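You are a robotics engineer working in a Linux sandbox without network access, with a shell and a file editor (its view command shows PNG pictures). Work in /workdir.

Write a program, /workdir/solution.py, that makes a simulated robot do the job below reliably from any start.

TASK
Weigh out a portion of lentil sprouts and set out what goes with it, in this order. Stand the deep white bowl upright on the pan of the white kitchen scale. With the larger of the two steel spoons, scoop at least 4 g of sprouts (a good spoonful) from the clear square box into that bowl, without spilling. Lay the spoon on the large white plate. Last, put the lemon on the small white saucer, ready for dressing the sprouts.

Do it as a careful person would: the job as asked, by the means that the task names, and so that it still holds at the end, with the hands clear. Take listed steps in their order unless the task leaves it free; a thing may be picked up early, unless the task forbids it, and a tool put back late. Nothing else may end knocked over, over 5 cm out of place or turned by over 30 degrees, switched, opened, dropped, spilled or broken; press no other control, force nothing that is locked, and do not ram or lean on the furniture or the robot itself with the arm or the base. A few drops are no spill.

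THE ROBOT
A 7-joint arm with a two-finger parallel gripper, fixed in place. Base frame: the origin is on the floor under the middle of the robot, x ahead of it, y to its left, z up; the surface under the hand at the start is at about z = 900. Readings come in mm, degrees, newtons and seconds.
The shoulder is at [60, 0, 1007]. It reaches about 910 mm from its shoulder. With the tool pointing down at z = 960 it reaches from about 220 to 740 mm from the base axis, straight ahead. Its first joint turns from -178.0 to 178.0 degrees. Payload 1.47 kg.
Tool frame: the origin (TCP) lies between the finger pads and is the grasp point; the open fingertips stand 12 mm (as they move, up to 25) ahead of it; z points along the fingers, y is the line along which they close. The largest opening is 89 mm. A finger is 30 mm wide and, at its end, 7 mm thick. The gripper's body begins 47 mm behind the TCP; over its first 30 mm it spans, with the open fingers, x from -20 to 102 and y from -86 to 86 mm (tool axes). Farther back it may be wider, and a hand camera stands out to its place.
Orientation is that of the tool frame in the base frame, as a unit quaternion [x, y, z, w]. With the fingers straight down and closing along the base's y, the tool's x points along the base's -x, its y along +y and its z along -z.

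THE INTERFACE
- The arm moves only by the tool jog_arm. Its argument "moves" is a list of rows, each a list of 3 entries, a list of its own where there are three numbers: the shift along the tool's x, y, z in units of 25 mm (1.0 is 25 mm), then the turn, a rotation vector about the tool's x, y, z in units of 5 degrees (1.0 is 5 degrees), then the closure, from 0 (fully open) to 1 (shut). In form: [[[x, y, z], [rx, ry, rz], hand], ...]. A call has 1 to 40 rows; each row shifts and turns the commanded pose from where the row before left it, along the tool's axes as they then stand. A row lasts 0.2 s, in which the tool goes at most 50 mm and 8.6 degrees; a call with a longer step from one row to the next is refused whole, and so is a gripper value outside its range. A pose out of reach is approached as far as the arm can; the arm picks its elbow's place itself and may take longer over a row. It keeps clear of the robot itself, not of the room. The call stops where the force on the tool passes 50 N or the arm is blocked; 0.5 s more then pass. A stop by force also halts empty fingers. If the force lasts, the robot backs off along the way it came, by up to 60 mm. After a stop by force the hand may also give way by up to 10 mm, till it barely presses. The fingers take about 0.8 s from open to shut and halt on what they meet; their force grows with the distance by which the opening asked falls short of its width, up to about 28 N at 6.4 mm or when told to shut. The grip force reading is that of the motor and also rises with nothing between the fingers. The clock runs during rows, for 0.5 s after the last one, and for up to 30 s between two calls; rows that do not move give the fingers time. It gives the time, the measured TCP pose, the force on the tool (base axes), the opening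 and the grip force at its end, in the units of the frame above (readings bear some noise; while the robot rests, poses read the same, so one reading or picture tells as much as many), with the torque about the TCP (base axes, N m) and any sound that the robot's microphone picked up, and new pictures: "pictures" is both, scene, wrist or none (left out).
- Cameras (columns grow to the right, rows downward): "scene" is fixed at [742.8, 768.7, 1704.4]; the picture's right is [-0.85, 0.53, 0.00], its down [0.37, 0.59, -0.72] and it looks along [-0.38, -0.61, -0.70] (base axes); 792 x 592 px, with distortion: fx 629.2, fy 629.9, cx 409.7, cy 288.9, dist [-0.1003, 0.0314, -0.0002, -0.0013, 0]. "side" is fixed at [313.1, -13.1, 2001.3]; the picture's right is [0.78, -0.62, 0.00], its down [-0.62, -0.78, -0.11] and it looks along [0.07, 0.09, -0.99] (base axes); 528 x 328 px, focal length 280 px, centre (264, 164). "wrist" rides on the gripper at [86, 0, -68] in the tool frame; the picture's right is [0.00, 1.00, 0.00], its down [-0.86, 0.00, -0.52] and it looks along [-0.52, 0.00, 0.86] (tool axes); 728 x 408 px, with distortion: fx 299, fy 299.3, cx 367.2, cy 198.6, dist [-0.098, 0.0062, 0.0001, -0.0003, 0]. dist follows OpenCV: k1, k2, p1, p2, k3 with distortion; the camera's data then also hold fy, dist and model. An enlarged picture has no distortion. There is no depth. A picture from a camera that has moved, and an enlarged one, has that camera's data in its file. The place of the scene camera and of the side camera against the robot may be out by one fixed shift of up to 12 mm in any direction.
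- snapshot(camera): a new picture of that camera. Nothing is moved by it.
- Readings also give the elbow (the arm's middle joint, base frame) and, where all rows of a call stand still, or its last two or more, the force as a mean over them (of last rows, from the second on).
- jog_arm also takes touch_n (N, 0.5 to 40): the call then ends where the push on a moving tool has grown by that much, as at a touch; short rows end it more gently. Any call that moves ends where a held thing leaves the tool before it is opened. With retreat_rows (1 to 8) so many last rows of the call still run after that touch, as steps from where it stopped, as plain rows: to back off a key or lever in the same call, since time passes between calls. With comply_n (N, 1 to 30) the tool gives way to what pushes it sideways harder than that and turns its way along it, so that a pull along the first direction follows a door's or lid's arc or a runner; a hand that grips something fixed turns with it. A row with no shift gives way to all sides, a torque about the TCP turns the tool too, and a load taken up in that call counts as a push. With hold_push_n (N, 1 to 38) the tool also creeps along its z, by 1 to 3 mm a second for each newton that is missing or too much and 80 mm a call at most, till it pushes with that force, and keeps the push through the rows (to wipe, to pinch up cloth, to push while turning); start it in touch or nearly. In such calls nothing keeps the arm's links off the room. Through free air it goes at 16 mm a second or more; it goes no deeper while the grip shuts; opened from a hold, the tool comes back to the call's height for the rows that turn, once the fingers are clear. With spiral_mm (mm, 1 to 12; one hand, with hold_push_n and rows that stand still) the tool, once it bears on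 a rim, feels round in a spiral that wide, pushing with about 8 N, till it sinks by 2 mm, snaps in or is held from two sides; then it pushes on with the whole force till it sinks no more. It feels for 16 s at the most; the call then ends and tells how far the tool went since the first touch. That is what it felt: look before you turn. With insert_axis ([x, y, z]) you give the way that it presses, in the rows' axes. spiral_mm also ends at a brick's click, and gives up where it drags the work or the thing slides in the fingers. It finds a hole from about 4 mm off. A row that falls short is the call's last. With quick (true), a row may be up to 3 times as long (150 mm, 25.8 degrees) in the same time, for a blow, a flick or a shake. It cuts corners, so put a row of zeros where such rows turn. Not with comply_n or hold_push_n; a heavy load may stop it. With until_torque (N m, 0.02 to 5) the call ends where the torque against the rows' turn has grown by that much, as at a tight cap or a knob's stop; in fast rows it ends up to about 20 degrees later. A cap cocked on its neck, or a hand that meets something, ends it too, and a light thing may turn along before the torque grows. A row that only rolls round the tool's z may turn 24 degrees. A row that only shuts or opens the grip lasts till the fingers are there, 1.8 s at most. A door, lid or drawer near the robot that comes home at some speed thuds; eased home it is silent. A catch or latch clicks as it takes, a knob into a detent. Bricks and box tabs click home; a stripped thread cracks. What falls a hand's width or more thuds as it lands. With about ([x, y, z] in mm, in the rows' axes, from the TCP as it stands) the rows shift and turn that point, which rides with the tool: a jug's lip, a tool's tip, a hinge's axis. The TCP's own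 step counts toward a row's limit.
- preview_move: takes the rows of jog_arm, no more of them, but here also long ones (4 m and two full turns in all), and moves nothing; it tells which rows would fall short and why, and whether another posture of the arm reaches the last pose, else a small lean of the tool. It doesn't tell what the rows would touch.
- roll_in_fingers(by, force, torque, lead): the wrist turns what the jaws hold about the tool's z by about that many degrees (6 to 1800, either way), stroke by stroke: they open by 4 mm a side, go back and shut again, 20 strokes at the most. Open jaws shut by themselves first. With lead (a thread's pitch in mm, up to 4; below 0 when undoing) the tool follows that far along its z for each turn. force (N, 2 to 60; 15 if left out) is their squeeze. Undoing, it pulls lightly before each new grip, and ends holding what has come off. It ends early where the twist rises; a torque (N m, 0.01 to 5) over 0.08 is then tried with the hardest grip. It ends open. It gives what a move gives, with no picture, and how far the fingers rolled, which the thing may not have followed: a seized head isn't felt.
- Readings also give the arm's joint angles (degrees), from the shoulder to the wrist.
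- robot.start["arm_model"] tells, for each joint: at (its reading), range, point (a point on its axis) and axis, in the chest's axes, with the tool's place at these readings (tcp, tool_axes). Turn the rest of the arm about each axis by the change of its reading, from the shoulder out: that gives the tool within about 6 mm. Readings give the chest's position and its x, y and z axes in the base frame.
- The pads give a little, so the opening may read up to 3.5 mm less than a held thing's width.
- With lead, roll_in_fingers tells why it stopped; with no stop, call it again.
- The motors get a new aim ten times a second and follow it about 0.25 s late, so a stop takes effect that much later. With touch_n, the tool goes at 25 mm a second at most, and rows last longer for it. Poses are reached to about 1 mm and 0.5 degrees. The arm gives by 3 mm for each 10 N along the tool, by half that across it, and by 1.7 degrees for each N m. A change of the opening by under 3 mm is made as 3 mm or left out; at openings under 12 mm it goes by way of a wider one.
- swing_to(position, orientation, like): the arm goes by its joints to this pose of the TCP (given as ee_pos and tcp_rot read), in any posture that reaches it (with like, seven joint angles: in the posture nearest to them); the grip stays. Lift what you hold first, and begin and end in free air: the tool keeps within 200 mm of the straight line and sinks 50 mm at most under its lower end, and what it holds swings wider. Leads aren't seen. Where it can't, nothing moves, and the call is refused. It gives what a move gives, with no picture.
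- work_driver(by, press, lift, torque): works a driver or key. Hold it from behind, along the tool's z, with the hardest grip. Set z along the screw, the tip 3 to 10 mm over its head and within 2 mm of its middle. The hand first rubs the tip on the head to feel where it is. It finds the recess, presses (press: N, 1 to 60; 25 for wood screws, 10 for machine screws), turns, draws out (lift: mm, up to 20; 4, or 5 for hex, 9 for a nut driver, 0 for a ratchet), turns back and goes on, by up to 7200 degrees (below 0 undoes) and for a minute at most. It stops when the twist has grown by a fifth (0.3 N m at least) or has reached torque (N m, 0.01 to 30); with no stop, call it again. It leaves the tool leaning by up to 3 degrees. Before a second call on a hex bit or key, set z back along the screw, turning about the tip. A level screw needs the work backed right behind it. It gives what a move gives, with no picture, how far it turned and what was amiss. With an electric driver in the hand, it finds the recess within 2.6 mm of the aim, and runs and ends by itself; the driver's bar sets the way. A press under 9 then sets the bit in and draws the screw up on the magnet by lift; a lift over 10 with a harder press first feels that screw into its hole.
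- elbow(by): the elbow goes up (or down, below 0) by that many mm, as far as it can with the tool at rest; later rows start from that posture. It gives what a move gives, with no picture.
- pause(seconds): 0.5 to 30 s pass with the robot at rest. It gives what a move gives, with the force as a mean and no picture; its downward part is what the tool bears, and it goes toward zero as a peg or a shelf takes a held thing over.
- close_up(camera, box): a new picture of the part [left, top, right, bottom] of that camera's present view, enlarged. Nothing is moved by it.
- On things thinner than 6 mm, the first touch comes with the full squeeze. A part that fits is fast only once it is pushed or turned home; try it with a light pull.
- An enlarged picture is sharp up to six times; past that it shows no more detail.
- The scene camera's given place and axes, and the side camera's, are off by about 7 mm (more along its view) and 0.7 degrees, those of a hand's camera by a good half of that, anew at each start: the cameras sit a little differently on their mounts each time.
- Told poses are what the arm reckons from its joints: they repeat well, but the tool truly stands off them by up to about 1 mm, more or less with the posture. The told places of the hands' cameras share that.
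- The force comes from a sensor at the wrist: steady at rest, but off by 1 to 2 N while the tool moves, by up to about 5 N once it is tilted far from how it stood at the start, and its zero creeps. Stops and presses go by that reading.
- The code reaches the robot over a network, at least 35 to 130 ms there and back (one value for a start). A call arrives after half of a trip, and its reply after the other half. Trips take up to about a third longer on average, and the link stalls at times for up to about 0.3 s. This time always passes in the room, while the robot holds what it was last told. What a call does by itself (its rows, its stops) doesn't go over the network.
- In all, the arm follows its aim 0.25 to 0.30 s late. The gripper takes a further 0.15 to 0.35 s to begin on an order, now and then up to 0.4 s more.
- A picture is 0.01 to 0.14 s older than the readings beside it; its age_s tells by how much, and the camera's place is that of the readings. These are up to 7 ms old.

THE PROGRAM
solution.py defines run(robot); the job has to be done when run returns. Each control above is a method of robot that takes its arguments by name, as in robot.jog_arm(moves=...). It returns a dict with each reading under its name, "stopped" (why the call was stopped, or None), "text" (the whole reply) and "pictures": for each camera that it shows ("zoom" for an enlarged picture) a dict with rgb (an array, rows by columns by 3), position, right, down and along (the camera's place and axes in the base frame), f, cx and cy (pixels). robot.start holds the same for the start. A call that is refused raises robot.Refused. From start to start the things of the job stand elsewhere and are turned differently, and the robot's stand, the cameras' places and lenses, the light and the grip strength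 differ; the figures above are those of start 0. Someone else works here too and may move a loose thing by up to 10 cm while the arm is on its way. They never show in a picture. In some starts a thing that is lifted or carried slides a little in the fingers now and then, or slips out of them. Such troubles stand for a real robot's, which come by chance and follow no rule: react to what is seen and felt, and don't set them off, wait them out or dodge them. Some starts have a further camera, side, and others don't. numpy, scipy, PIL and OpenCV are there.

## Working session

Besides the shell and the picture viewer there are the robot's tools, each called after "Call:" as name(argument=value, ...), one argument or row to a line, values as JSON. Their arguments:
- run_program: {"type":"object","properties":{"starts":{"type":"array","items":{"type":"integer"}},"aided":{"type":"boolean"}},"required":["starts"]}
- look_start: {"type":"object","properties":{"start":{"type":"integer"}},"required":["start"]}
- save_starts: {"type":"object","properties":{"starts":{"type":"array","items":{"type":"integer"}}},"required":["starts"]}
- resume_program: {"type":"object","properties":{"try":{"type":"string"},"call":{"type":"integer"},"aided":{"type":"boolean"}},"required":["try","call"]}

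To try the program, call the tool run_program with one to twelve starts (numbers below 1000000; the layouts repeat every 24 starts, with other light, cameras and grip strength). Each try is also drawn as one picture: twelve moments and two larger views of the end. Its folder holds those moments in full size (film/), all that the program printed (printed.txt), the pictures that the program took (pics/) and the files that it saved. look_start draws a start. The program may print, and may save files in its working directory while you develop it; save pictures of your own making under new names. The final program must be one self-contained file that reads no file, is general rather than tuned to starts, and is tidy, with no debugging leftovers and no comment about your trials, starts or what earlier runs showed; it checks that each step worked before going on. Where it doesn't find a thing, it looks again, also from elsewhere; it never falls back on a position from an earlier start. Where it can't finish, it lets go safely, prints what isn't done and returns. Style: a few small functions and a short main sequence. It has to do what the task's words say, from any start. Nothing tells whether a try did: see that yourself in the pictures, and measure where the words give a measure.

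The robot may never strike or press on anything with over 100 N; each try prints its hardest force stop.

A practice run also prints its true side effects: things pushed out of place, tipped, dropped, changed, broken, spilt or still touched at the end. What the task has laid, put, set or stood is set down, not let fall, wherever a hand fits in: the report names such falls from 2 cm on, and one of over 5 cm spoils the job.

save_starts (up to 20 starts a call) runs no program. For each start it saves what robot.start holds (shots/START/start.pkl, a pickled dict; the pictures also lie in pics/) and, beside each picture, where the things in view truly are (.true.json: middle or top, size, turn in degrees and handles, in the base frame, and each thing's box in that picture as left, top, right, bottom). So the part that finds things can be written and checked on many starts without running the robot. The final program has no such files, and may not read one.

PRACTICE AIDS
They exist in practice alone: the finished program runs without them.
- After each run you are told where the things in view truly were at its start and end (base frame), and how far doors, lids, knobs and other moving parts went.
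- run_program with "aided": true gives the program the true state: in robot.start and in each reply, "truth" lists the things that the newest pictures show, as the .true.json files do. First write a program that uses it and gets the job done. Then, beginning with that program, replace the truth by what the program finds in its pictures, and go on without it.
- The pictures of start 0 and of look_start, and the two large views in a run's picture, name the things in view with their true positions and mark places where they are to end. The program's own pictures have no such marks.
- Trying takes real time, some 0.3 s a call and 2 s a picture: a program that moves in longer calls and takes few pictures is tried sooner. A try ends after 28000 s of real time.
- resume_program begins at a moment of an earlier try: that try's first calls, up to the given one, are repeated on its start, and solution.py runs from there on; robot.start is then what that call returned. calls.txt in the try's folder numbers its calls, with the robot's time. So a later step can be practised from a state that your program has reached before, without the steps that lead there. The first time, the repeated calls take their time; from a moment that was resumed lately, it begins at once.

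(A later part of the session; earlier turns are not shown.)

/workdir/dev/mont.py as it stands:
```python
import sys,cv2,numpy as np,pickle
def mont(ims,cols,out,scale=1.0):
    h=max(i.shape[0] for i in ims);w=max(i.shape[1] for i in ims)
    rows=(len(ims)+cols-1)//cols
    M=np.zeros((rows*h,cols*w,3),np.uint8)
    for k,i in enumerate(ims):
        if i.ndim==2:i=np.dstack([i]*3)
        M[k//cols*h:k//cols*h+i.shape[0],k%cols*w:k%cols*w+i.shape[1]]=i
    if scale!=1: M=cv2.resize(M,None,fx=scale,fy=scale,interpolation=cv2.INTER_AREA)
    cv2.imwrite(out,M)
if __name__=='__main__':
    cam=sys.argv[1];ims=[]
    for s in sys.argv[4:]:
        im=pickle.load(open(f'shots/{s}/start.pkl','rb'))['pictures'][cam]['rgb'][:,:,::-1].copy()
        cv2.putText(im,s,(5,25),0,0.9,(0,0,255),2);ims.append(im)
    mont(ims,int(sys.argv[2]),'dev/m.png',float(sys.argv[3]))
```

View /workdir/dev/m.png

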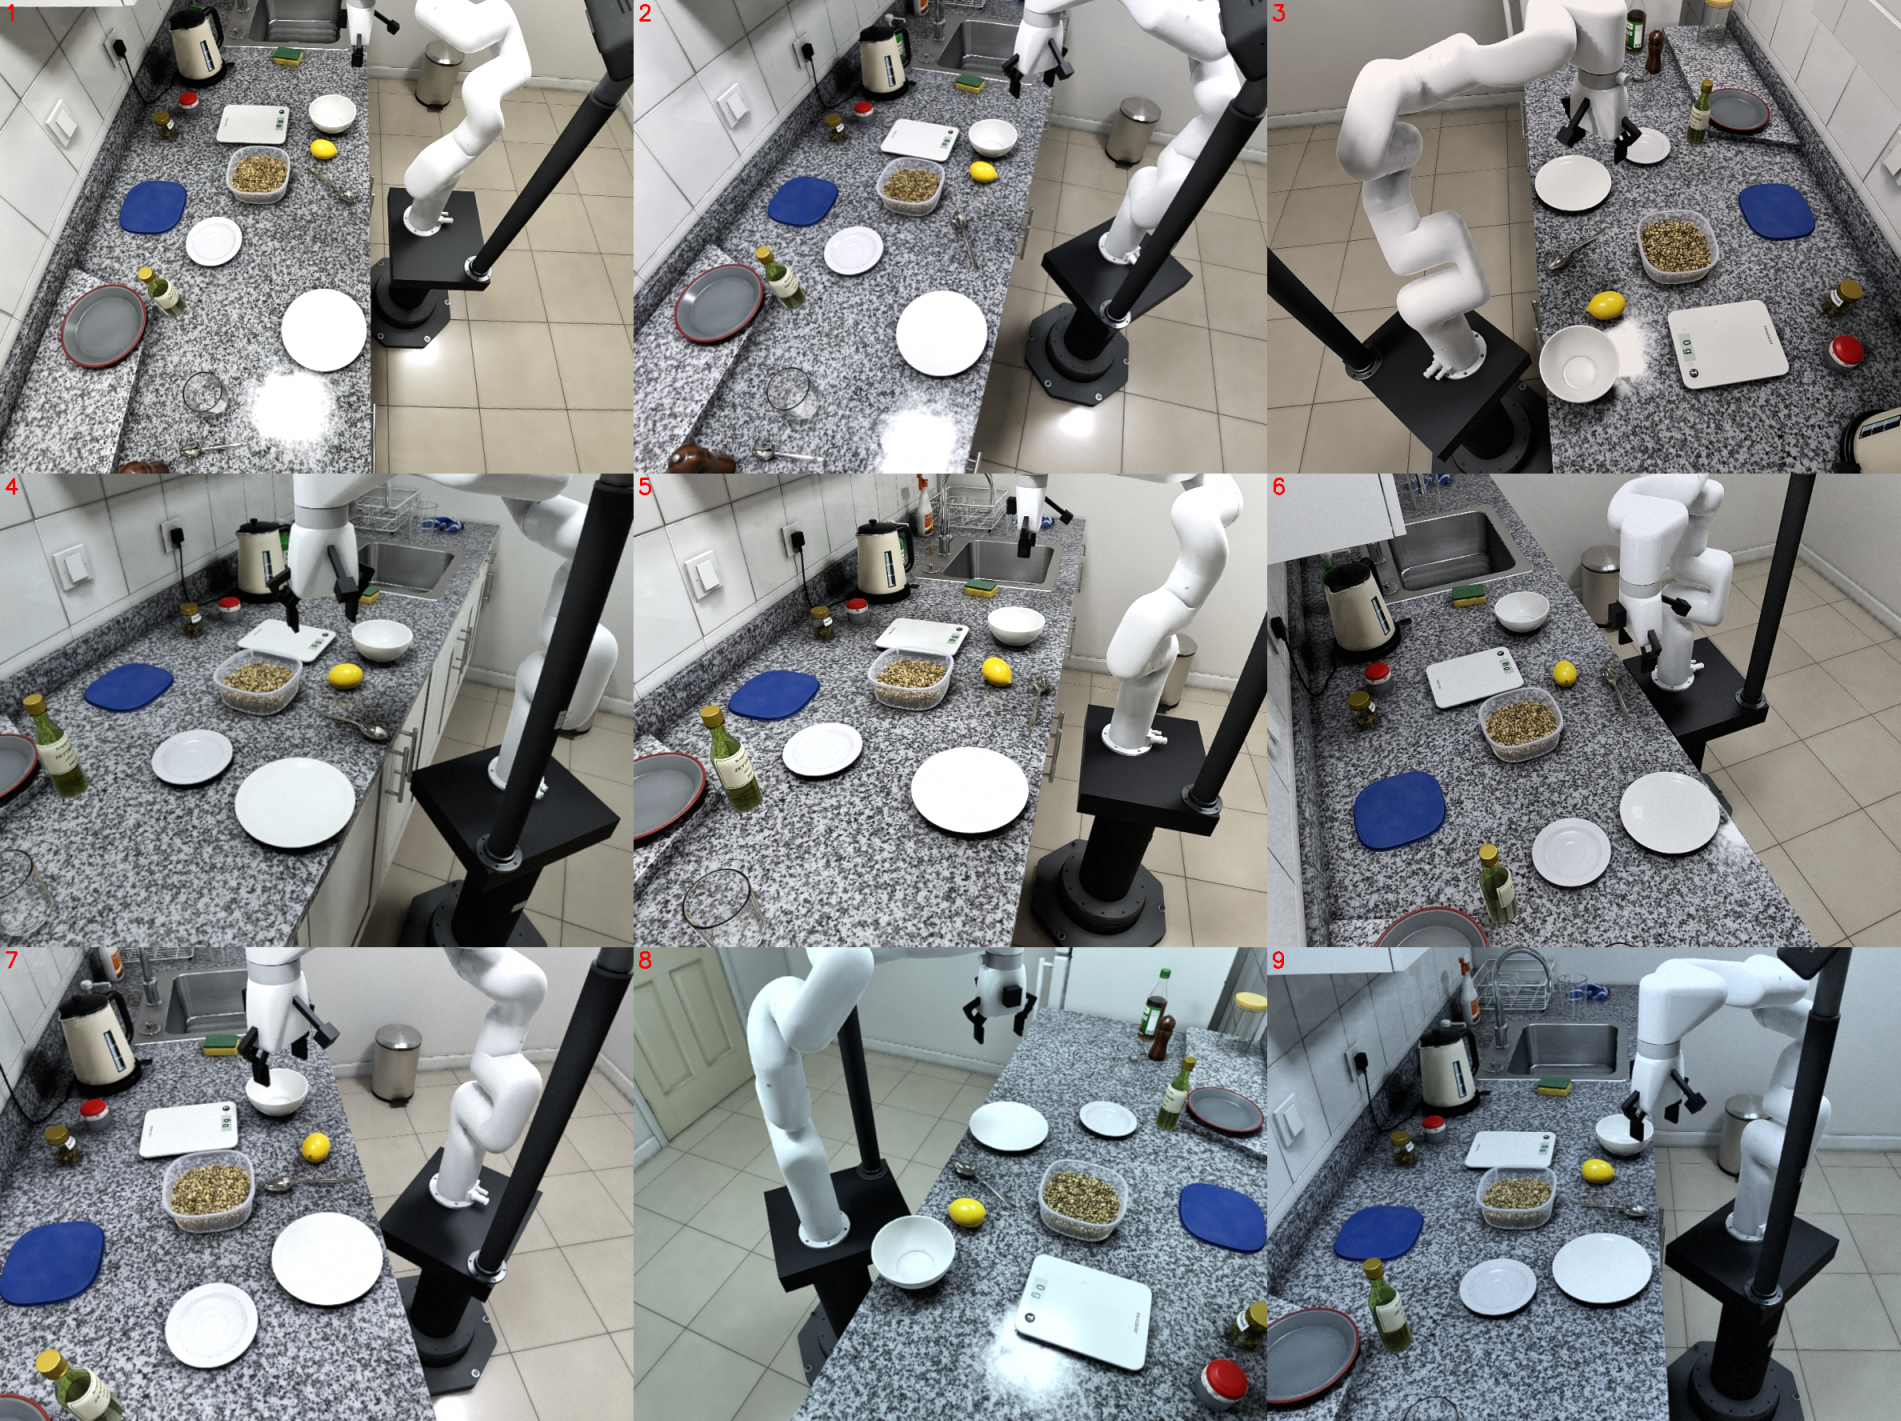

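```bash
cd /workdir; python3 dev/mont.py wrist 3 0.9 1 2 3 4 5 6 7 8 9 10 11 12; cp dev/m.png dev/m1.png;  python3 dev/mont.py side 3 1.2 1 2 3 4 5 6 7 8 9 10 11 12
```

```text
(no output)
```

View /workdir/dev/m1.png

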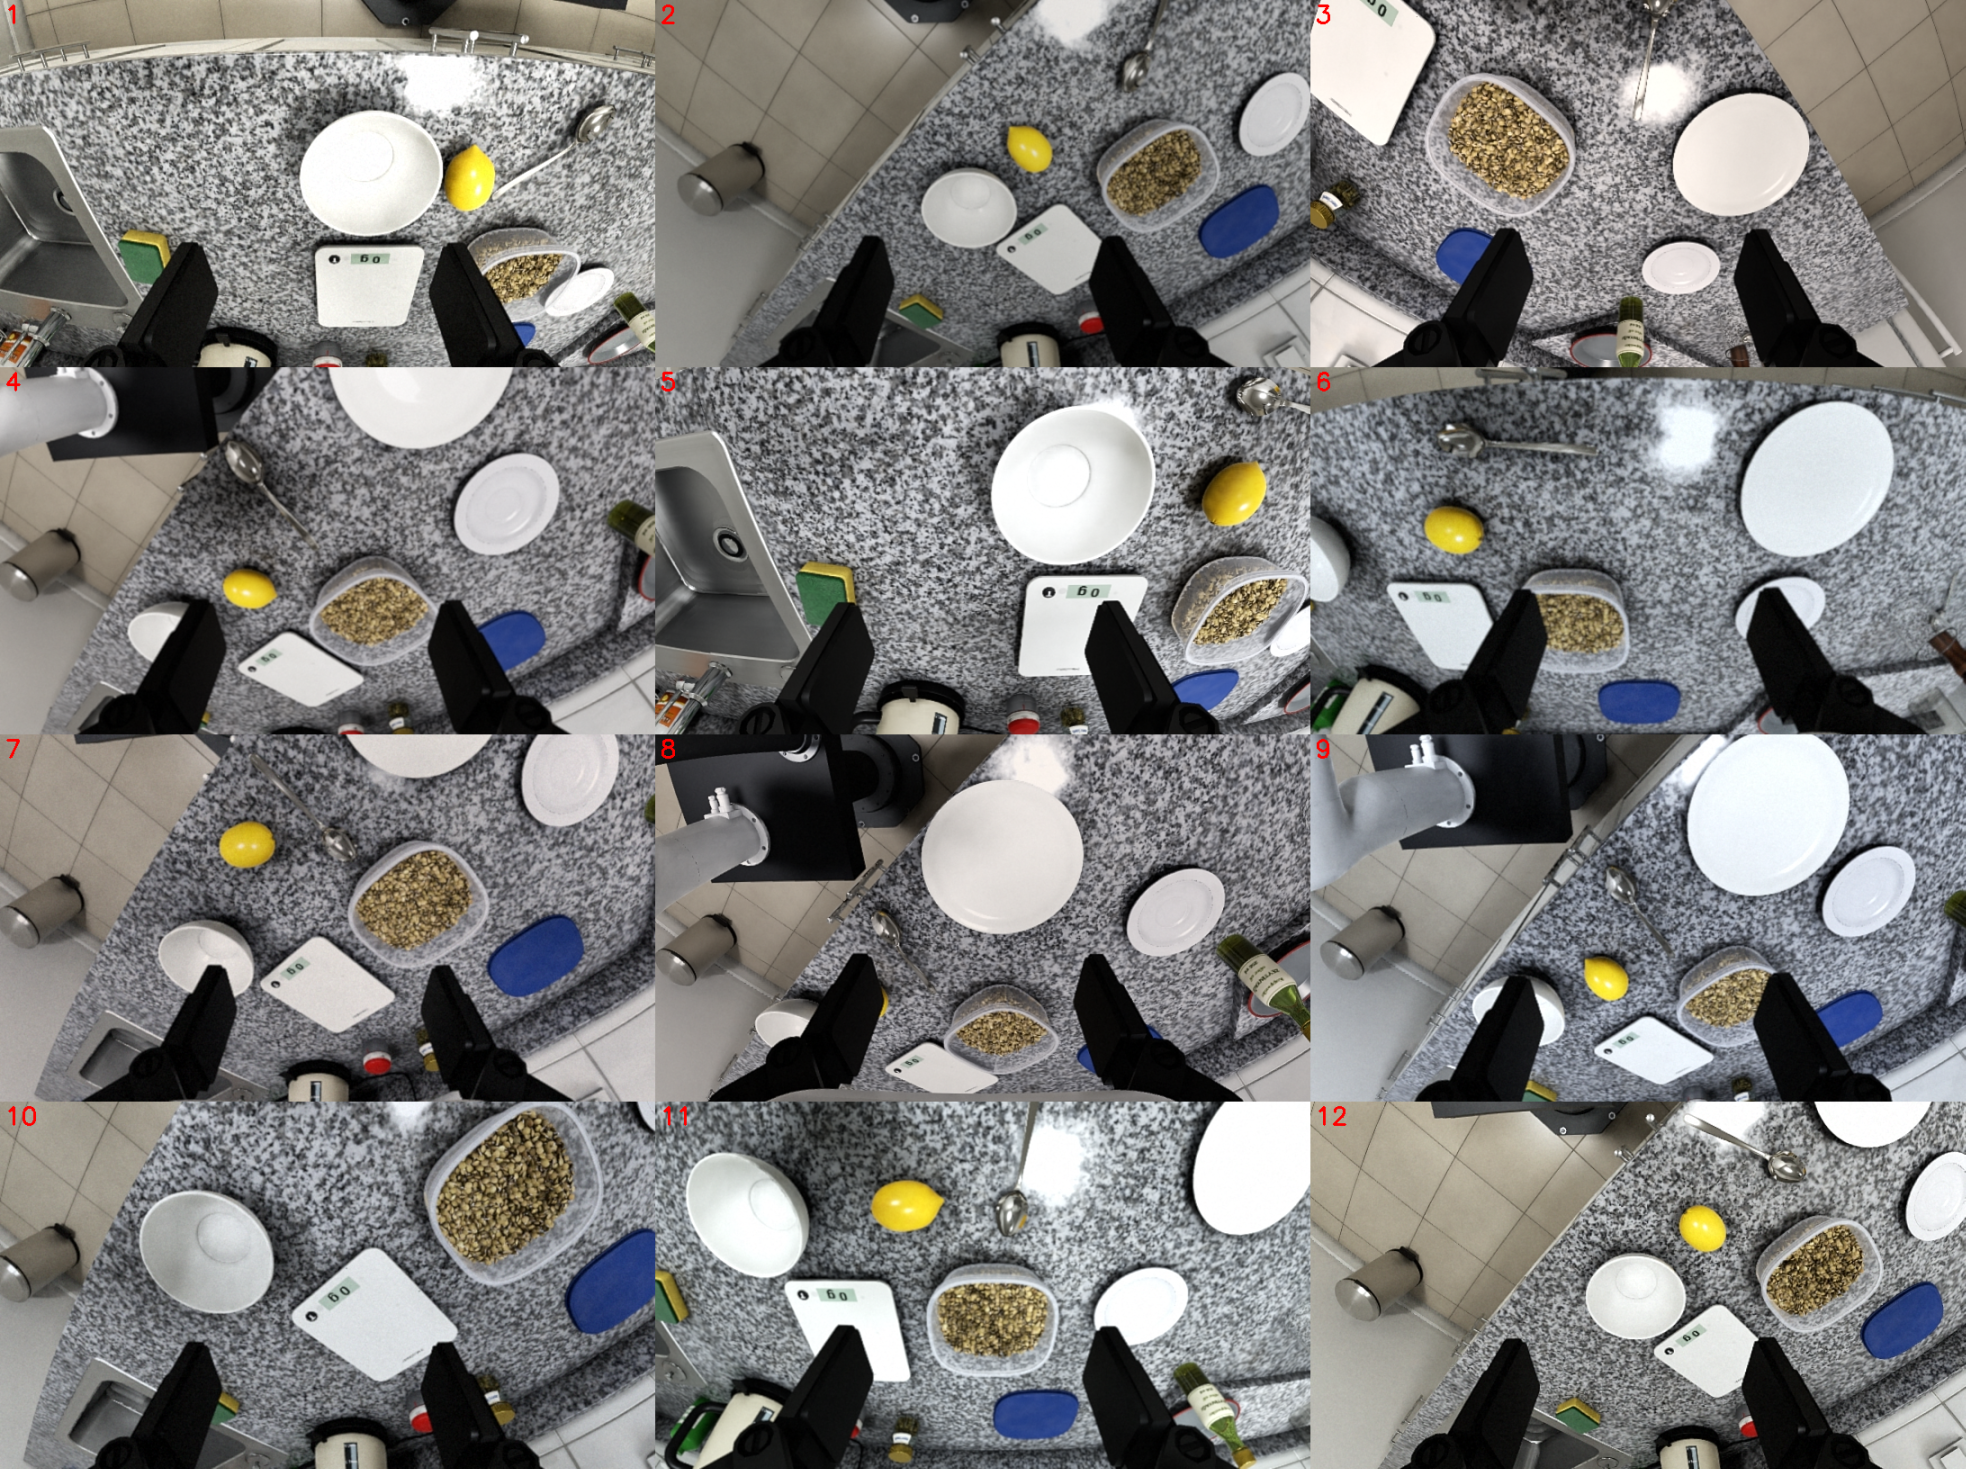

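View /workdir/dev/m.png

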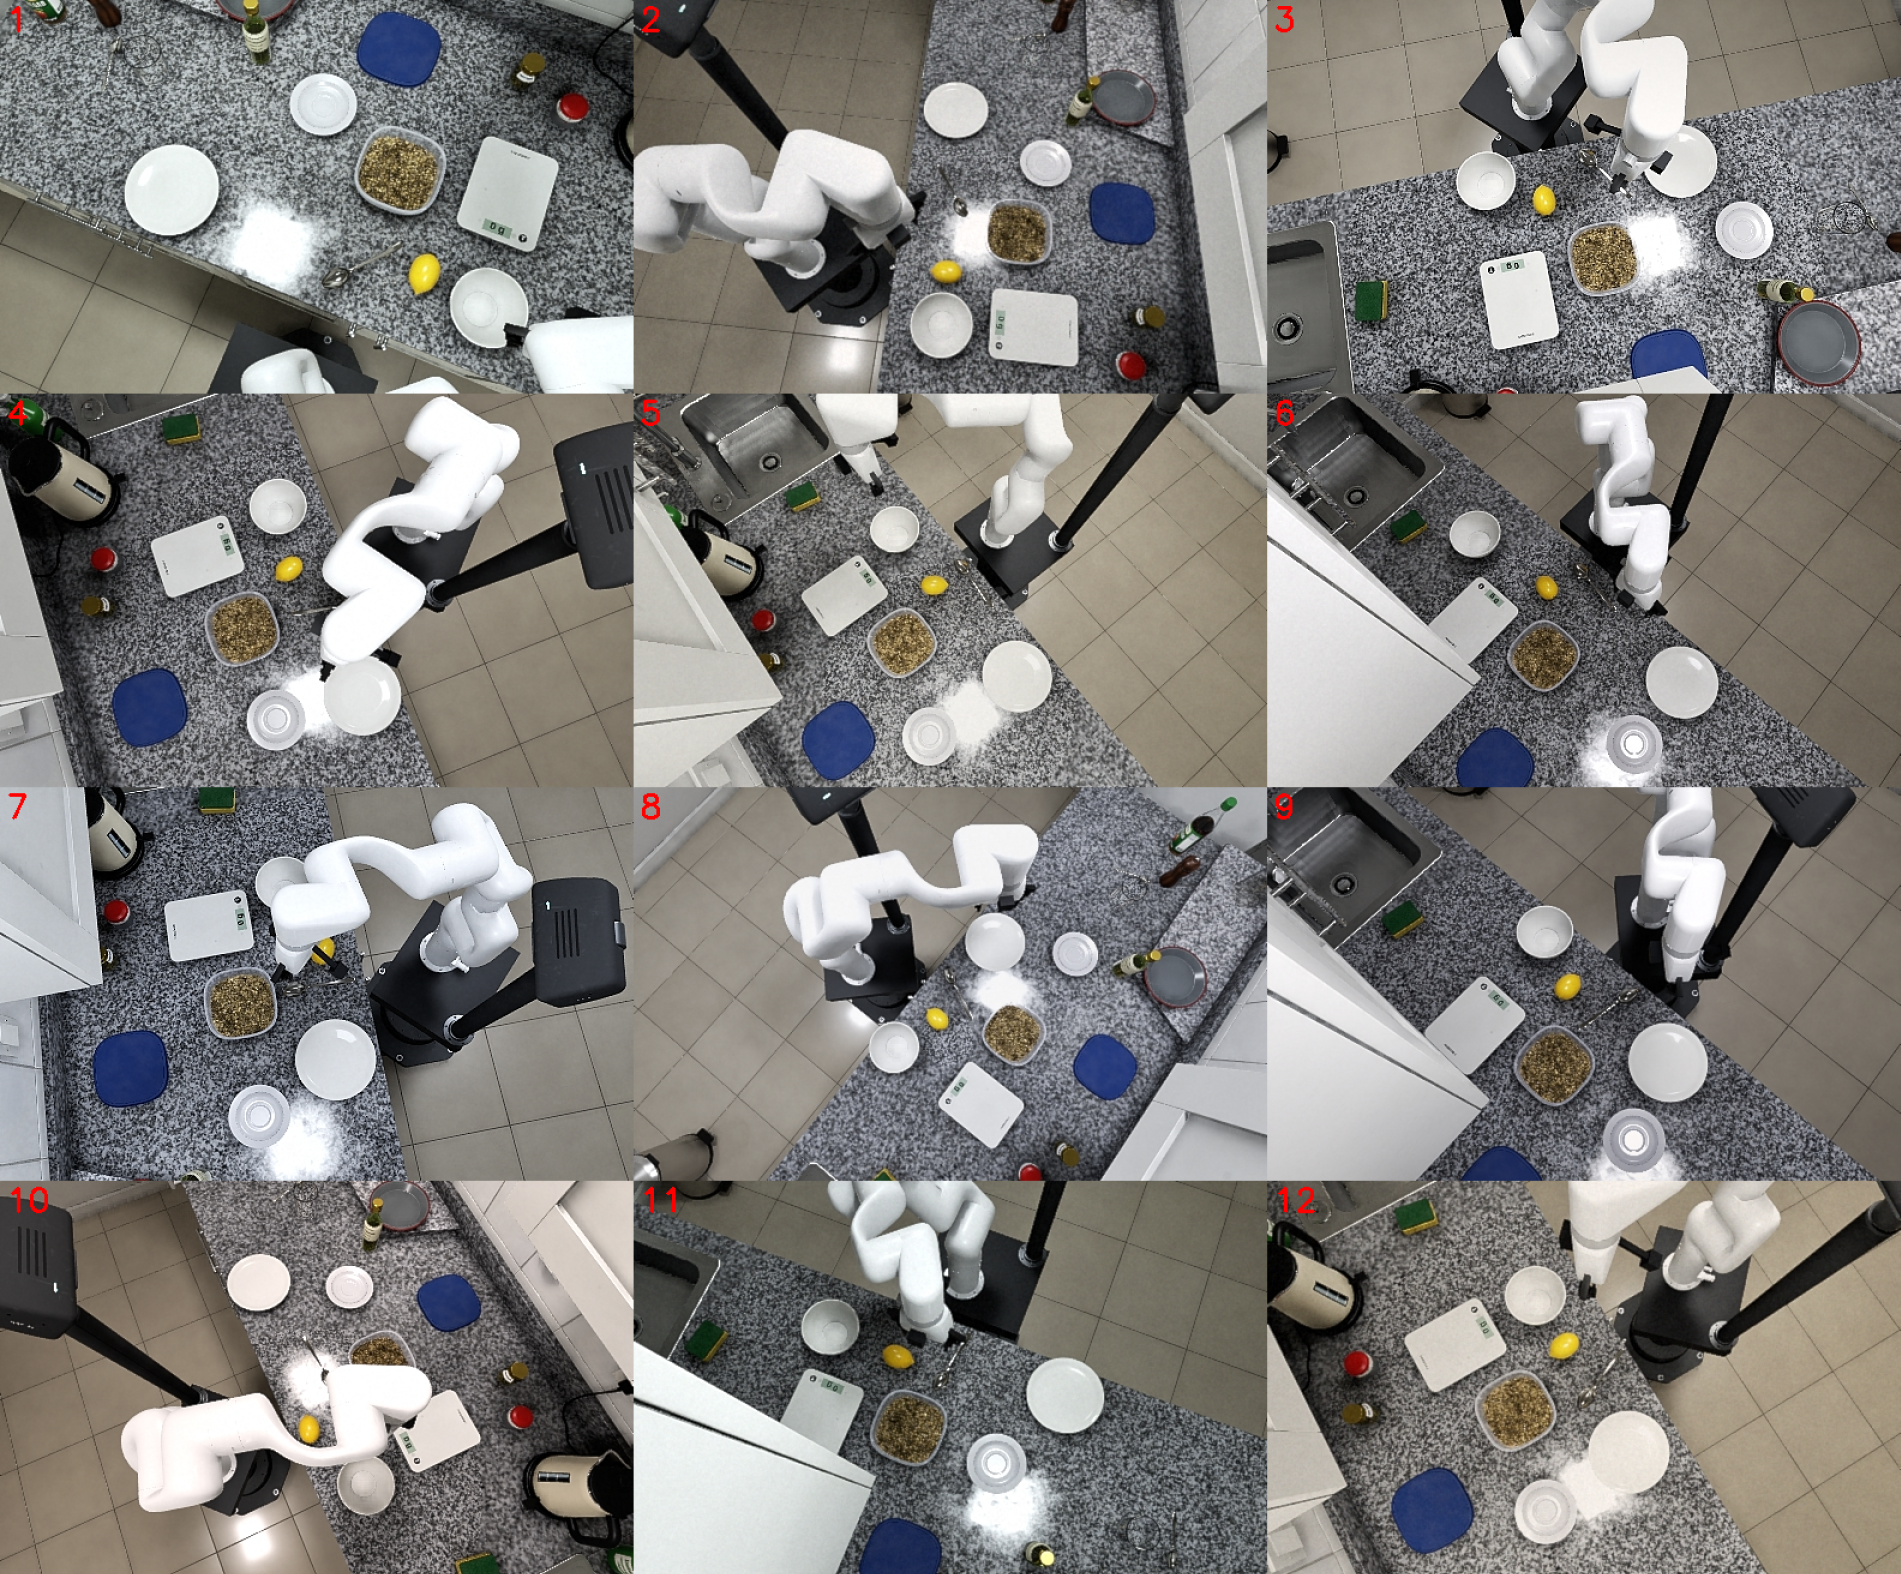

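```bash
cd /workdir; cat > dev/base.py <<'E'
import numpy as np, cv2, pickle, time
from scipy.spatial.transform import Rotation as Rot

def hand(yaw, lean=0.0):
    """tool x toward heading yaw, fingers down, leaning forward by lean"""
    return Rot.from_euler('z', yaw, degrees=True) * Rot.from_euler('y', -lean, degrees=True) * Rot.from_euler('x', 180, degrees=True)

class Arm:
    def __init__(s, robot):
        s.robot=robot; s.r=robot.start; s.grip=0.0; s.truth={}
        s.note(s.r)
    def note(s,r):
        if 'ee_pos' in r: s.r=r
        t=r.get('truth')
        if t:
            for x in (t['things'] if isinstance(t,dict) else t): s.truth[x['name']]=x
        return r
    @property
    def p(s): return np.array(s.r['ee_pos'],float)
    @property
    def R(s): return Rot.from_quat(s.r['tcp_rot'])
    def rows(s, way, step=40, turn=7):
        p,R=s.p,s.R; rows=[]
        for q,Q in way:
            q=np.array(q,float); Q=R if Q is None else Q
            rv=(R.inv()*Q).as_rotvec()
            n=max(1,int(np.ceil(max(np.linalg.norm(q-p)/step,np.degrees(np.linalg.norm(rv))/turn))))
            d=(q-p)/n
            for i in range(n):
                rows.append([list(R.inv().apply(d)/25),list(np.degrees(rv)/n/5),s.grip])
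                R=R*Rot.from_rotvec(rv/n)
            p=q
        return rows
    def path(s,way,step=40,turn=7,**kw):
        rows=s.rows(way,step,turn)
        while rows:
            last=len(rows)<=40
            r=s.note(s.robot.jog_arm(moves=rows[:40],**{k:v for k,v in kw.items() if last or k!='pictures'})); rows=rows[40:]
            if r['stopped']: print('stopped',r['stopped']);break
        return r
    def go(s,p,R=None,**kw): return s.path([(p,R)],**kw)
    def jaws(s,g,n=1):
        s.grip=g
        return s.note(s.robot.jog_arm(moves=[[[0,0,0],[0,0,0],g]]*n))
    def swing(s,p,R,like=None):
        kw={} if like is None else {'like':list(like)}
        return s.note(s.robot.swing_to(position=[float(v) for v in p],orientation=[float(v) for v in R.as_quat()],**kw))
    def show(s,tag=''):
        print(tag,s.r['t'],s.r['ee_pos'],np.round((s.R*Rot.from_euler('x',180,degrees=True)).as_euler('ZYX',degrees=True),1),s.r['joint angles'],'elb',s.r['elbow'],'F',s.r['force'],s.r['ft_torque'],'w',s.r['width'],s.r['grasp_force'],s.r['stopped'])
E
cat > dev/e1.py <<'E'
def run(robot):
    a=Arm(robot); print(robot.start.get('truth'))
    a.show('start')
    pics={}
    r=a.swing([420,-100,1200],hand(0),[-13,-3,0,85,0,90,-13]); print(r['text']); a.show('swing')
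    r=a.go([380,30,1200],hand(0,31),pictures='both'); print(r['text']); a.show()
    pics['a']=r['pictures']
    r=a.go([300,30,1020],hand(0,31),pictures='both'); a.show(); pics['b']=r['pictures']
    r=robot.close_up(camera='wrist',box=[244,0,484,300]); print(r['text']); print({k:v for k,v in r['pictures']['zoom'].items() if k!='rgb'},r['pictures']['zoom']['rgb'].shape)
    pics['c']=r['pictures']
    r=a.go([370,-40,1050],hand(90,70),pictures='both'); a.show(); pics['d']=r['pictures']
    r=a.go([370,-40,1150],hand(0,31)); a.show()
    r=a.go([520,50,1050],hand(0,31),pictures='both'); a.show(); pics['e']=r['pictures']
    r=robot.close_up(camera='wrist',box=[244,100,484,300]);pics['f']=r['pictures']
    r=robot.close_up(camera='scene',box=[300,240,440,330]);pics['g']=r['pictures'];print({k:v for k,v in r['pictures']['zoom'].items() if k!='rgb'},r['pictures']['zoom']['rgb'].shape)
    r=a.jaws(1.0); a.show(); 
    r=robot.snapshot(camera='wrist'); print(r['text'], r.keys())
    print(robot.preview_move(moves=[[[20,0,0],[0,0,0],1],[[0,0,0],[0,0,50],1]]))
    pickle.dump(pics,open('e1.pkl','wb'))
E
cat dev/base.py dev/e1.py > solution.py
```

```text
(no output)
```

Call:
run_program(
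  starts=[0],
  aided=true,
)

```text
start 0: the program ran to its end; ended at 18 s after 12 calls; force stops 0; side effects: none; picture: runs/003_start0/film.png
truly, at the start (base frame, mm): cereal bowl middle [369.0, -221.0, 934.0], turned -104.0 degrees; kitchen scale pan top [643.0, -182.0, 918.0], turned -90.0 degrees; spoon middle [370.0, 30.0, 909.0], turned 0.0 degrees; sprout box middle [570.0, 50.0, 933.0], turned -90.0 degrees; side plate middle [391.0, 477.0, 910.0], turned -77.0 degrees; lemon middle [406.0, -50.0, 928.0], turned -163.0 degrees; saucer middle [557.0, 246.0, 909.0], turned -105.0 degrees; kitchen scale tare button middle [539.0, -237.0, 919.0], slid to -0.0 (shut 0.0, open 2.0); kitchen scale middle [625.0, -182.0, 909.0], turned -90.0 degrees; sponge middle [550.0, -545.0, 916.0]
truly, at the end (base frame, mm): cereal bowl middle [369.0, -221.0, 934.0], turned -104.0 degrees; kitchen scale pan top [643.0, -182.0, 918.0], turned -90.0 degrees; spoon middle [370.0, 30.0, 909.0], turned 0.0 degrees; sprout box middle [570.0, 50.0, 933.0], turned -90.0 degrees; side plate middle [391.0, 477.0, 910.0], turned -77.0 degrees; lemon middle [406.0, -50.0, 928.0], turned -163.0 degrees; saucer middle [557.0, 246.0, 909.0], turned -105.0 degrees; kitchen scale middle [625.0, -182.0, 909.0], turned -90.0 degrees; kitchen scale tare button middle [539.0, -237.0, 919.0], slid to -0.0 (shut 0.0, open 2.0); box lid middle [870.0, 150.0, 905.0], turned -90.0 degrees; jar lid middle [900.0, -135.0, 974.0], turned -90.0 degrees; lentil jar middle [900.0, -135.0, 939.0], turned -90.0 degrees; bottle cap middle [734.0, 443.0, 1086.0], turned -70.0 degrees
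truly, parts that move: kitchen scale tare button slides from 0 (shut) to 2 (open) mm: -0 at the start, -0 to -0 on the way, -0 at the end
, 'cy': 315.7, 'age_s': 0.078} (588, 792, 3)
 17.7 [519.4, 50.3, 1049.6] [ -0.  -31.1   0.1] [-4.7, -24.9, 11.2, 139.2, 2.4, 34.3, 5.1] elb [-15.0, 16.0, 1294.0] F [0.1, 0.2, 0.1] [-0.01, 0.03, -0.03] w 0.0 22.9 None
taken dict_keys(['stopped', 'text', 'taken', 'truth', 'pictures'])
{'stopped': None, 'text': 'would fall short: row 1, 2 (row 1: the arm is stretched; short by 195.0 mm and 0.0 degrees; no clear posture reaches the last pose from here)', 'would fall short': 'row 1, 2 (row 1: the arm is stretched; short by 195.0 mm and 0.0 degrees; no clear posture reaches the last pose from here)', 'truth': [{'name': 'cereal bowl', 'centre': [369.0, -221.0, 934.0], 'size': [150.0, 148.0, 68.0], 'yaw': -104.0, 'tilt': 0, 'foot_top_z': [900.0, 968.0]}, {'name': 'kitchen scale pan', 'top': [643.0, -182.0, 918.0], 'size': [146.0, 140.0], 'yaw': -90.0}, {'name': 'spoon', 'centre': [370.0, 30.0, 909.0], 'size': [189.0, 39.0, 18.0], 'yaw': 0.0, 'tilt': 0, 'foot_top_z': [900.0, 918.0], 'handles': [[344.0, 30.0, 908.0]]}, {'name': 'sprout box', 'centre': [570.0, 50.0, 933.0], 'size': [176.0, 176.0, 66.0], 'yaw': -90.0, 'tilt': 0, 'foot_top_z': [900.0, 966.0]}, {'name': 'side plate', 'centre': [391.0, 477.0, 910.0], 'size': [200.0, 197.0, 20.0], 'yaw': -77.0, 'tilt': 0, 'foot_top_z': [900.0, 920.0]}, {'name': 'lemon', 'centre': [406.0, -50.0, 928.0], 'size': [84.0, 58.0, 57.0], 'yaw': -163.0, 'tilt': 0, 'foot_top_z': [900.0, 957.0]}, {'name': 'saucer', 'centre': [557.0, 246.0, 909.0], 'size': [150.0, 150.0, 19.0], 'yaw': -105.0, 'tilt': 0, 'foot_top_z': [900.0, 919.0]}, {'name': 'kitchen scale', 'centre': [625.0, -182.0, 909.0], 'size': [170.0, 220.0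, 18.0], 'yaw': -90.0, 'tilt': 0, 'foot_top_z': [900.0, 918.0]}, {'name': 'kitchen scale tare button', 'centre': [539.0, -237.0, 919.0], 'handles': [[539.0, -237.0, 921.0]], 'moves': 'slides', 'axis': [0.0, 0.0, -1.0], 'now': -0.0, 'shut_open': [0.0, 2.0]}, {'name': 'box lid', 'centre': [870.0, 150.0, 905.0], 'size': [184.0, 184.0, 10.0], 'yaw': -90.0, 'tilt': 0, 'foot_top_z': [900.0, 910.0]}, {'name': 'jar lid', 'centre': [900.0, -135.0, 974.0], 'size': [47.0, 47.0, 15.0], 'yaw': -90.0, 'tilt': 0, 'foot_top_z': [966.0, 981.0]}, {'name': 'lentil jar', 'centre': [900.0, -135.0, 939.0], 'size': [56.0, 56.0, 78.0], 'yaw': -90.0, 'tilt': 0, 'foot_top_z': [900.0, 978.0]}, {'name': 'bottle cap', 'centre': [734.0, 443.0, 1086.0], 'size': [29.0, 29.0, 20.0], 'yaw': -70.0, 'tilt': 0, 'foot_top_z': [1076.0, 1096.0]}], 'pictures': {}}
```

```bash
cd /workdir; ls -R runs/003_start0; cut -c1-400 runs/003_start0/printed.txt; cat runs/003_start0/calls.txt | cut -c1-200
```

```text
runs/003_start0:
calls.txt
e1.pkl
film
film.png
pics
printed.txt
solution.py

runs/003_start0/film:
00_0s.png
01_0s.png
02_5s.png
03_5s.png
04_7s.png
05_7s.png
06_10s.png
07_10s.png
08_16s.png
09_16s.png
10_18s.png
11_18s.png

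runs/003_start0/pics:
000_scene.json
000_scene.png
000_side.json
000_side.png
000_wrist.json
000_wrist.png
002_scene.json
002_scene.png
002_wrist.json
002_wrist.png
003_scene.json
003_scene.png
003_wrist.json
003_wrist.png
004_zoom.json
004_zoom.png
005_scene.json
005_scene.png
005_wrist.json
005_wrist.png
007_scene.json
007_scene.png
007_wrist.json
007_wrist.png
008_zoom.json
008_zoom.png
009_zoom.json
009_zoom.png
011_wrist.json
011_wrist.png
[{'name': 'cereal bowl', 'centre': [369.0, -221.0, 934.0], 'size': [150.0, 148.0, 68.0], 'yaw': -104.0, 'tilt': 0, 'foot_top_z': [900.0, 968.0]}, {'name': 'kitchen scale pan', 'top': [643.0, -182.0, 918.0], 'size': [146.0, 140.0], 'yaw': -90.0}, {'name': 'spoon', 'centre': [370.0, 30.0, 909.0], 'size': [189.0, 39.0, 18.0], 'yaw': 0.0, 'tilt': 0, 'foot_top_z': [900.0, 918.0], 'handles': [[344.0, 30
start 0.0 [420.0, -255.5, 1178.3] [-180.    0.   -0.] [-43.1, -3.1, 7.4, 85.4, 0.4, 97.7, 144.4] elb [90.9, -20.0, 1301.9] F [0.0, 0.0, 0.0] [0.0, 0.0, 0.0] w 88.7 0.0 None
t: 3.9
ee_pos: [420.1, -100.0, 1199.9]
tcp_rot: [1.0, 0.002, 0.0, 0.002]
force: [-0.2, -0.2, -0.3]
ft_torque: [0.03, -0.03, 0.0]
width: 88.7
grasp_force: 0.0
joint angles: [-15.8, -14.6, 0.4, 93.4, -0.1, 101.2, -15.7]
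elbow: [38.0, 7.1, 1304.2]
chest position: [-0.1, -0.3, 1007.0]
chest axes: [[1.0, 0.0, 0.0], [0.0, 1.0, 0.0], [0.0, 0.0, 1.0]]
swing 3.9 [420.1, -100.0, 1199.9] [ 0.2  0.  -0.2] [-15.8, -14.6, 0.4, 93.4, -0.1, 101.2, -15.7] elb [38.0, 7.1, 1304.2] F [-0.2, -0.2, -0.3] [0.03, -0.03, 0.0] w 88.7 0.0 None
t: 5.4
ee_pos: [380.0, 29.6, 1200.7]
tcp_rot: [0.964, -0.004, 0.267, 0.0]
force: [0.0, -0.4, 0.0]
ft_torque: [0.04, 0.01, 0.01]
width: 88.7
grasp_force: 0.0
joint angles: [-9.3, -51.4, 8.5, 129.6, 8.0, 70.5, -2.2]
elbow: [-133.1, 39.2, 1231.1]
joints allow a turn about the tool's z of: [30.0, -230.0]
chest position: [-0.2, -0.4, 1007.0]
chest axes: [[1.0, 0.0, 0.0001], [0.0, 1.0, 0.0001], [-0.0001, -0.0001, 1.0]]
 5.4 [380.0, 29.6, 1200.7] [ -0.5 -31.    0.1] [-9.3, -51.4, 8.5, 129.6, 8.0, 70.5, -2.2] elb [-133.1, 39.2, 1231.1] F [0.0, -0.4, 0.0] [0.04, 0.01, 0.01] w 88.7 0.0 None
 7.0 [301.0, 30.5, 1020.1] [  0.1 -31.1   0.1] [-3.5, -84.7, 10.5, 169.3, 11.6, 64.1, -1.9] elb [-225.9, 27.2, 1084.9] F [-0.2, -0.1, -0.1] [0.01, -0.02, -0.03] w 88.7 0.0 None
1.29 times; it has an f, cx and cy of its own
{'position': array([ 339.9,   29.6, 1122.9]), 'right': array([ 2.5e-03, -1.0e+00, -5.0e-04]), 'down': array([-1.    , -0.0025,  0.0025]), 'along': array([-2.5e-03,  5.0e-04, -1.0e+00]), 'f': 386.0, 'cx': 368.3, 'cy': 273.9, 'age_s': 0.036} (409, 728, 3)
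 10.5 [369.7, -40.2, 1049.8] [ 90.5 -70.1  -0.2] [54.7, -70.4, -75.5, 131.4, 4.3, 81.8, -89.8] elb [-55.0, -251.1, 1118.2] F [-0.4, -0.1, 0.0] [0.07, 0.02, -0.05] w 88.7 0.0 None
 13.9 [370.0, -39.6, 1150.4] [ -0.4 -30.9  -0.1] [-5.6, -55.9, -2.8, 140.6, 1.5, 64.6, -7.6] elb [-152.0, 18.1, 1215.0] F [0.2, -0.1, 0.0] [0.02, 0.03, 0.0] w 88.7 0.2 None
 15.6 [519.6, 50.6, 1050.3] [ -0.  -31.    0.1] [-4.8, -24.8, 11.3, 139.0, 2.3, 34.5, 5.2] elb [-15.0, 16.9, 1295.0] F [-0.2, -0.2, 0.3] [0.02, -0.01, 0.01] w 88.7 0.1 None
{'position': array([ 742.8,  768.7, 1704.4]), 'right': array([-0.8487,  0.529 ,  0.    ]), 'down': array([ 0.3688,  0.5917, -0.7169]), 'along': array([-0.3792, -0.6084, -0.6972]), 'f': 3550.4, 'cx': 620.6, 'cy': 315.7, 'age_s': 0.078} (588, 792, 3)
 17.7 [519.4, 50.3, 1049.6] [ -0.  -31.1   0.1] [-4.7, -24.9, 11.2, 139.2, 2.4, 34.3, 5.1] elb [-15.0, 16.0, 1294.0] F [0.1, 0.2, 0.1] [-0.01, 0.03, -0.03] w 0.0 22.9 None
taken dict_keys(['stopped', 'text', 'taken', 'truth', 'pictures'])
{'stopped': None, 'text': 'would fall short: row 1, 2 (row 1: the arm is stretched; short by 195.0 mm and 0.0 degrees; no clear posture reaches the last pose from here)', 'would fall short': 'row 1, 2 (row 1: the arm is stretched; short by 195.0 mm and 0.0 degrees; no clear posture reaches the last pose from here)', 'truth': [{'name': 'cereal bowl', 'centre': [369.0, -221.0, 934.0], 'size': [150.0
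1 3.9 s swing_to
2 5.4 s jog_arm
3 7.0 s jog_arm
4 7.1 s close_up
5 10.5 s jog_arm
6 13.9 s jog_arm
7 15.6 s jog_arm
8 15.7 s close_up
9 15.7 s close_up
10 17.7 s jog_arm
11 17.8 s snapshot
12 17.8 s preview_move
```

View /workdir/runs/003_start0/film.png

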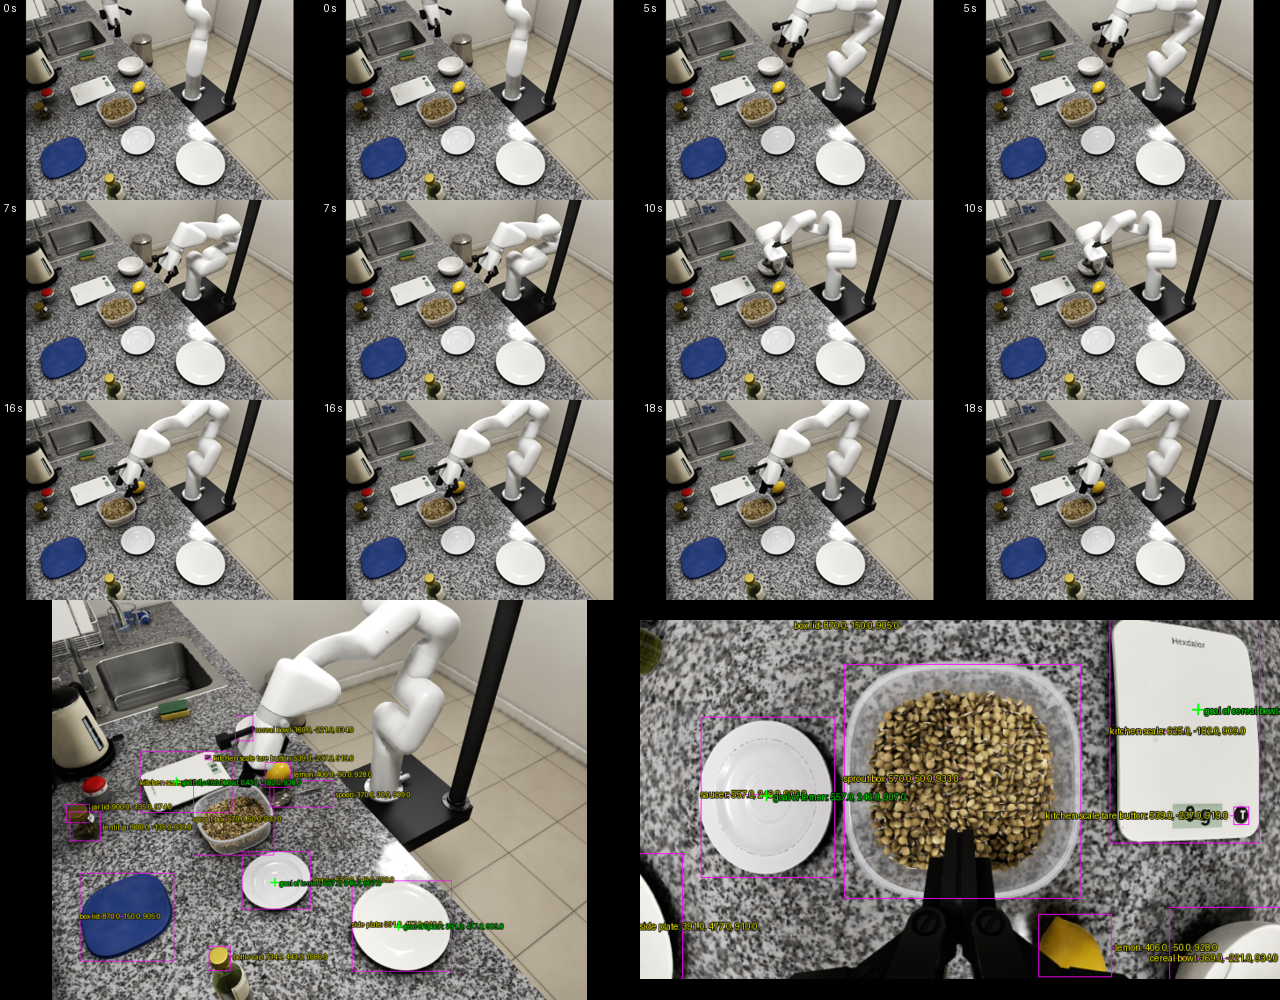

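```bash
cd /workdir; cat > dev/mm.py <<'E'
import sys,cv2
sys.path.insert(0,'dev')
from mont import mont
ims=[]
for f in sys.argv[3:]:
    im=cv2.imread(f); cv2.putText(im,'/'.join(f.split('/')[1::2])[:-4],(5,18),0,0.55,(0,0,255),2); ims.append(im)
mont(ims,int(sys.argv[1]),'dev/m.png',float(sys.argv[2]))
E
cd /workdir; P=runs/003_start0/pics; python3 dev/mm.py 2 1 $P/002_wrist.png $P/003_wrist.png $P/004_zoom.png $P/005_wrist.png $P/008_zoom.png $P/009_zoom.png
```

```text
(no output)
```

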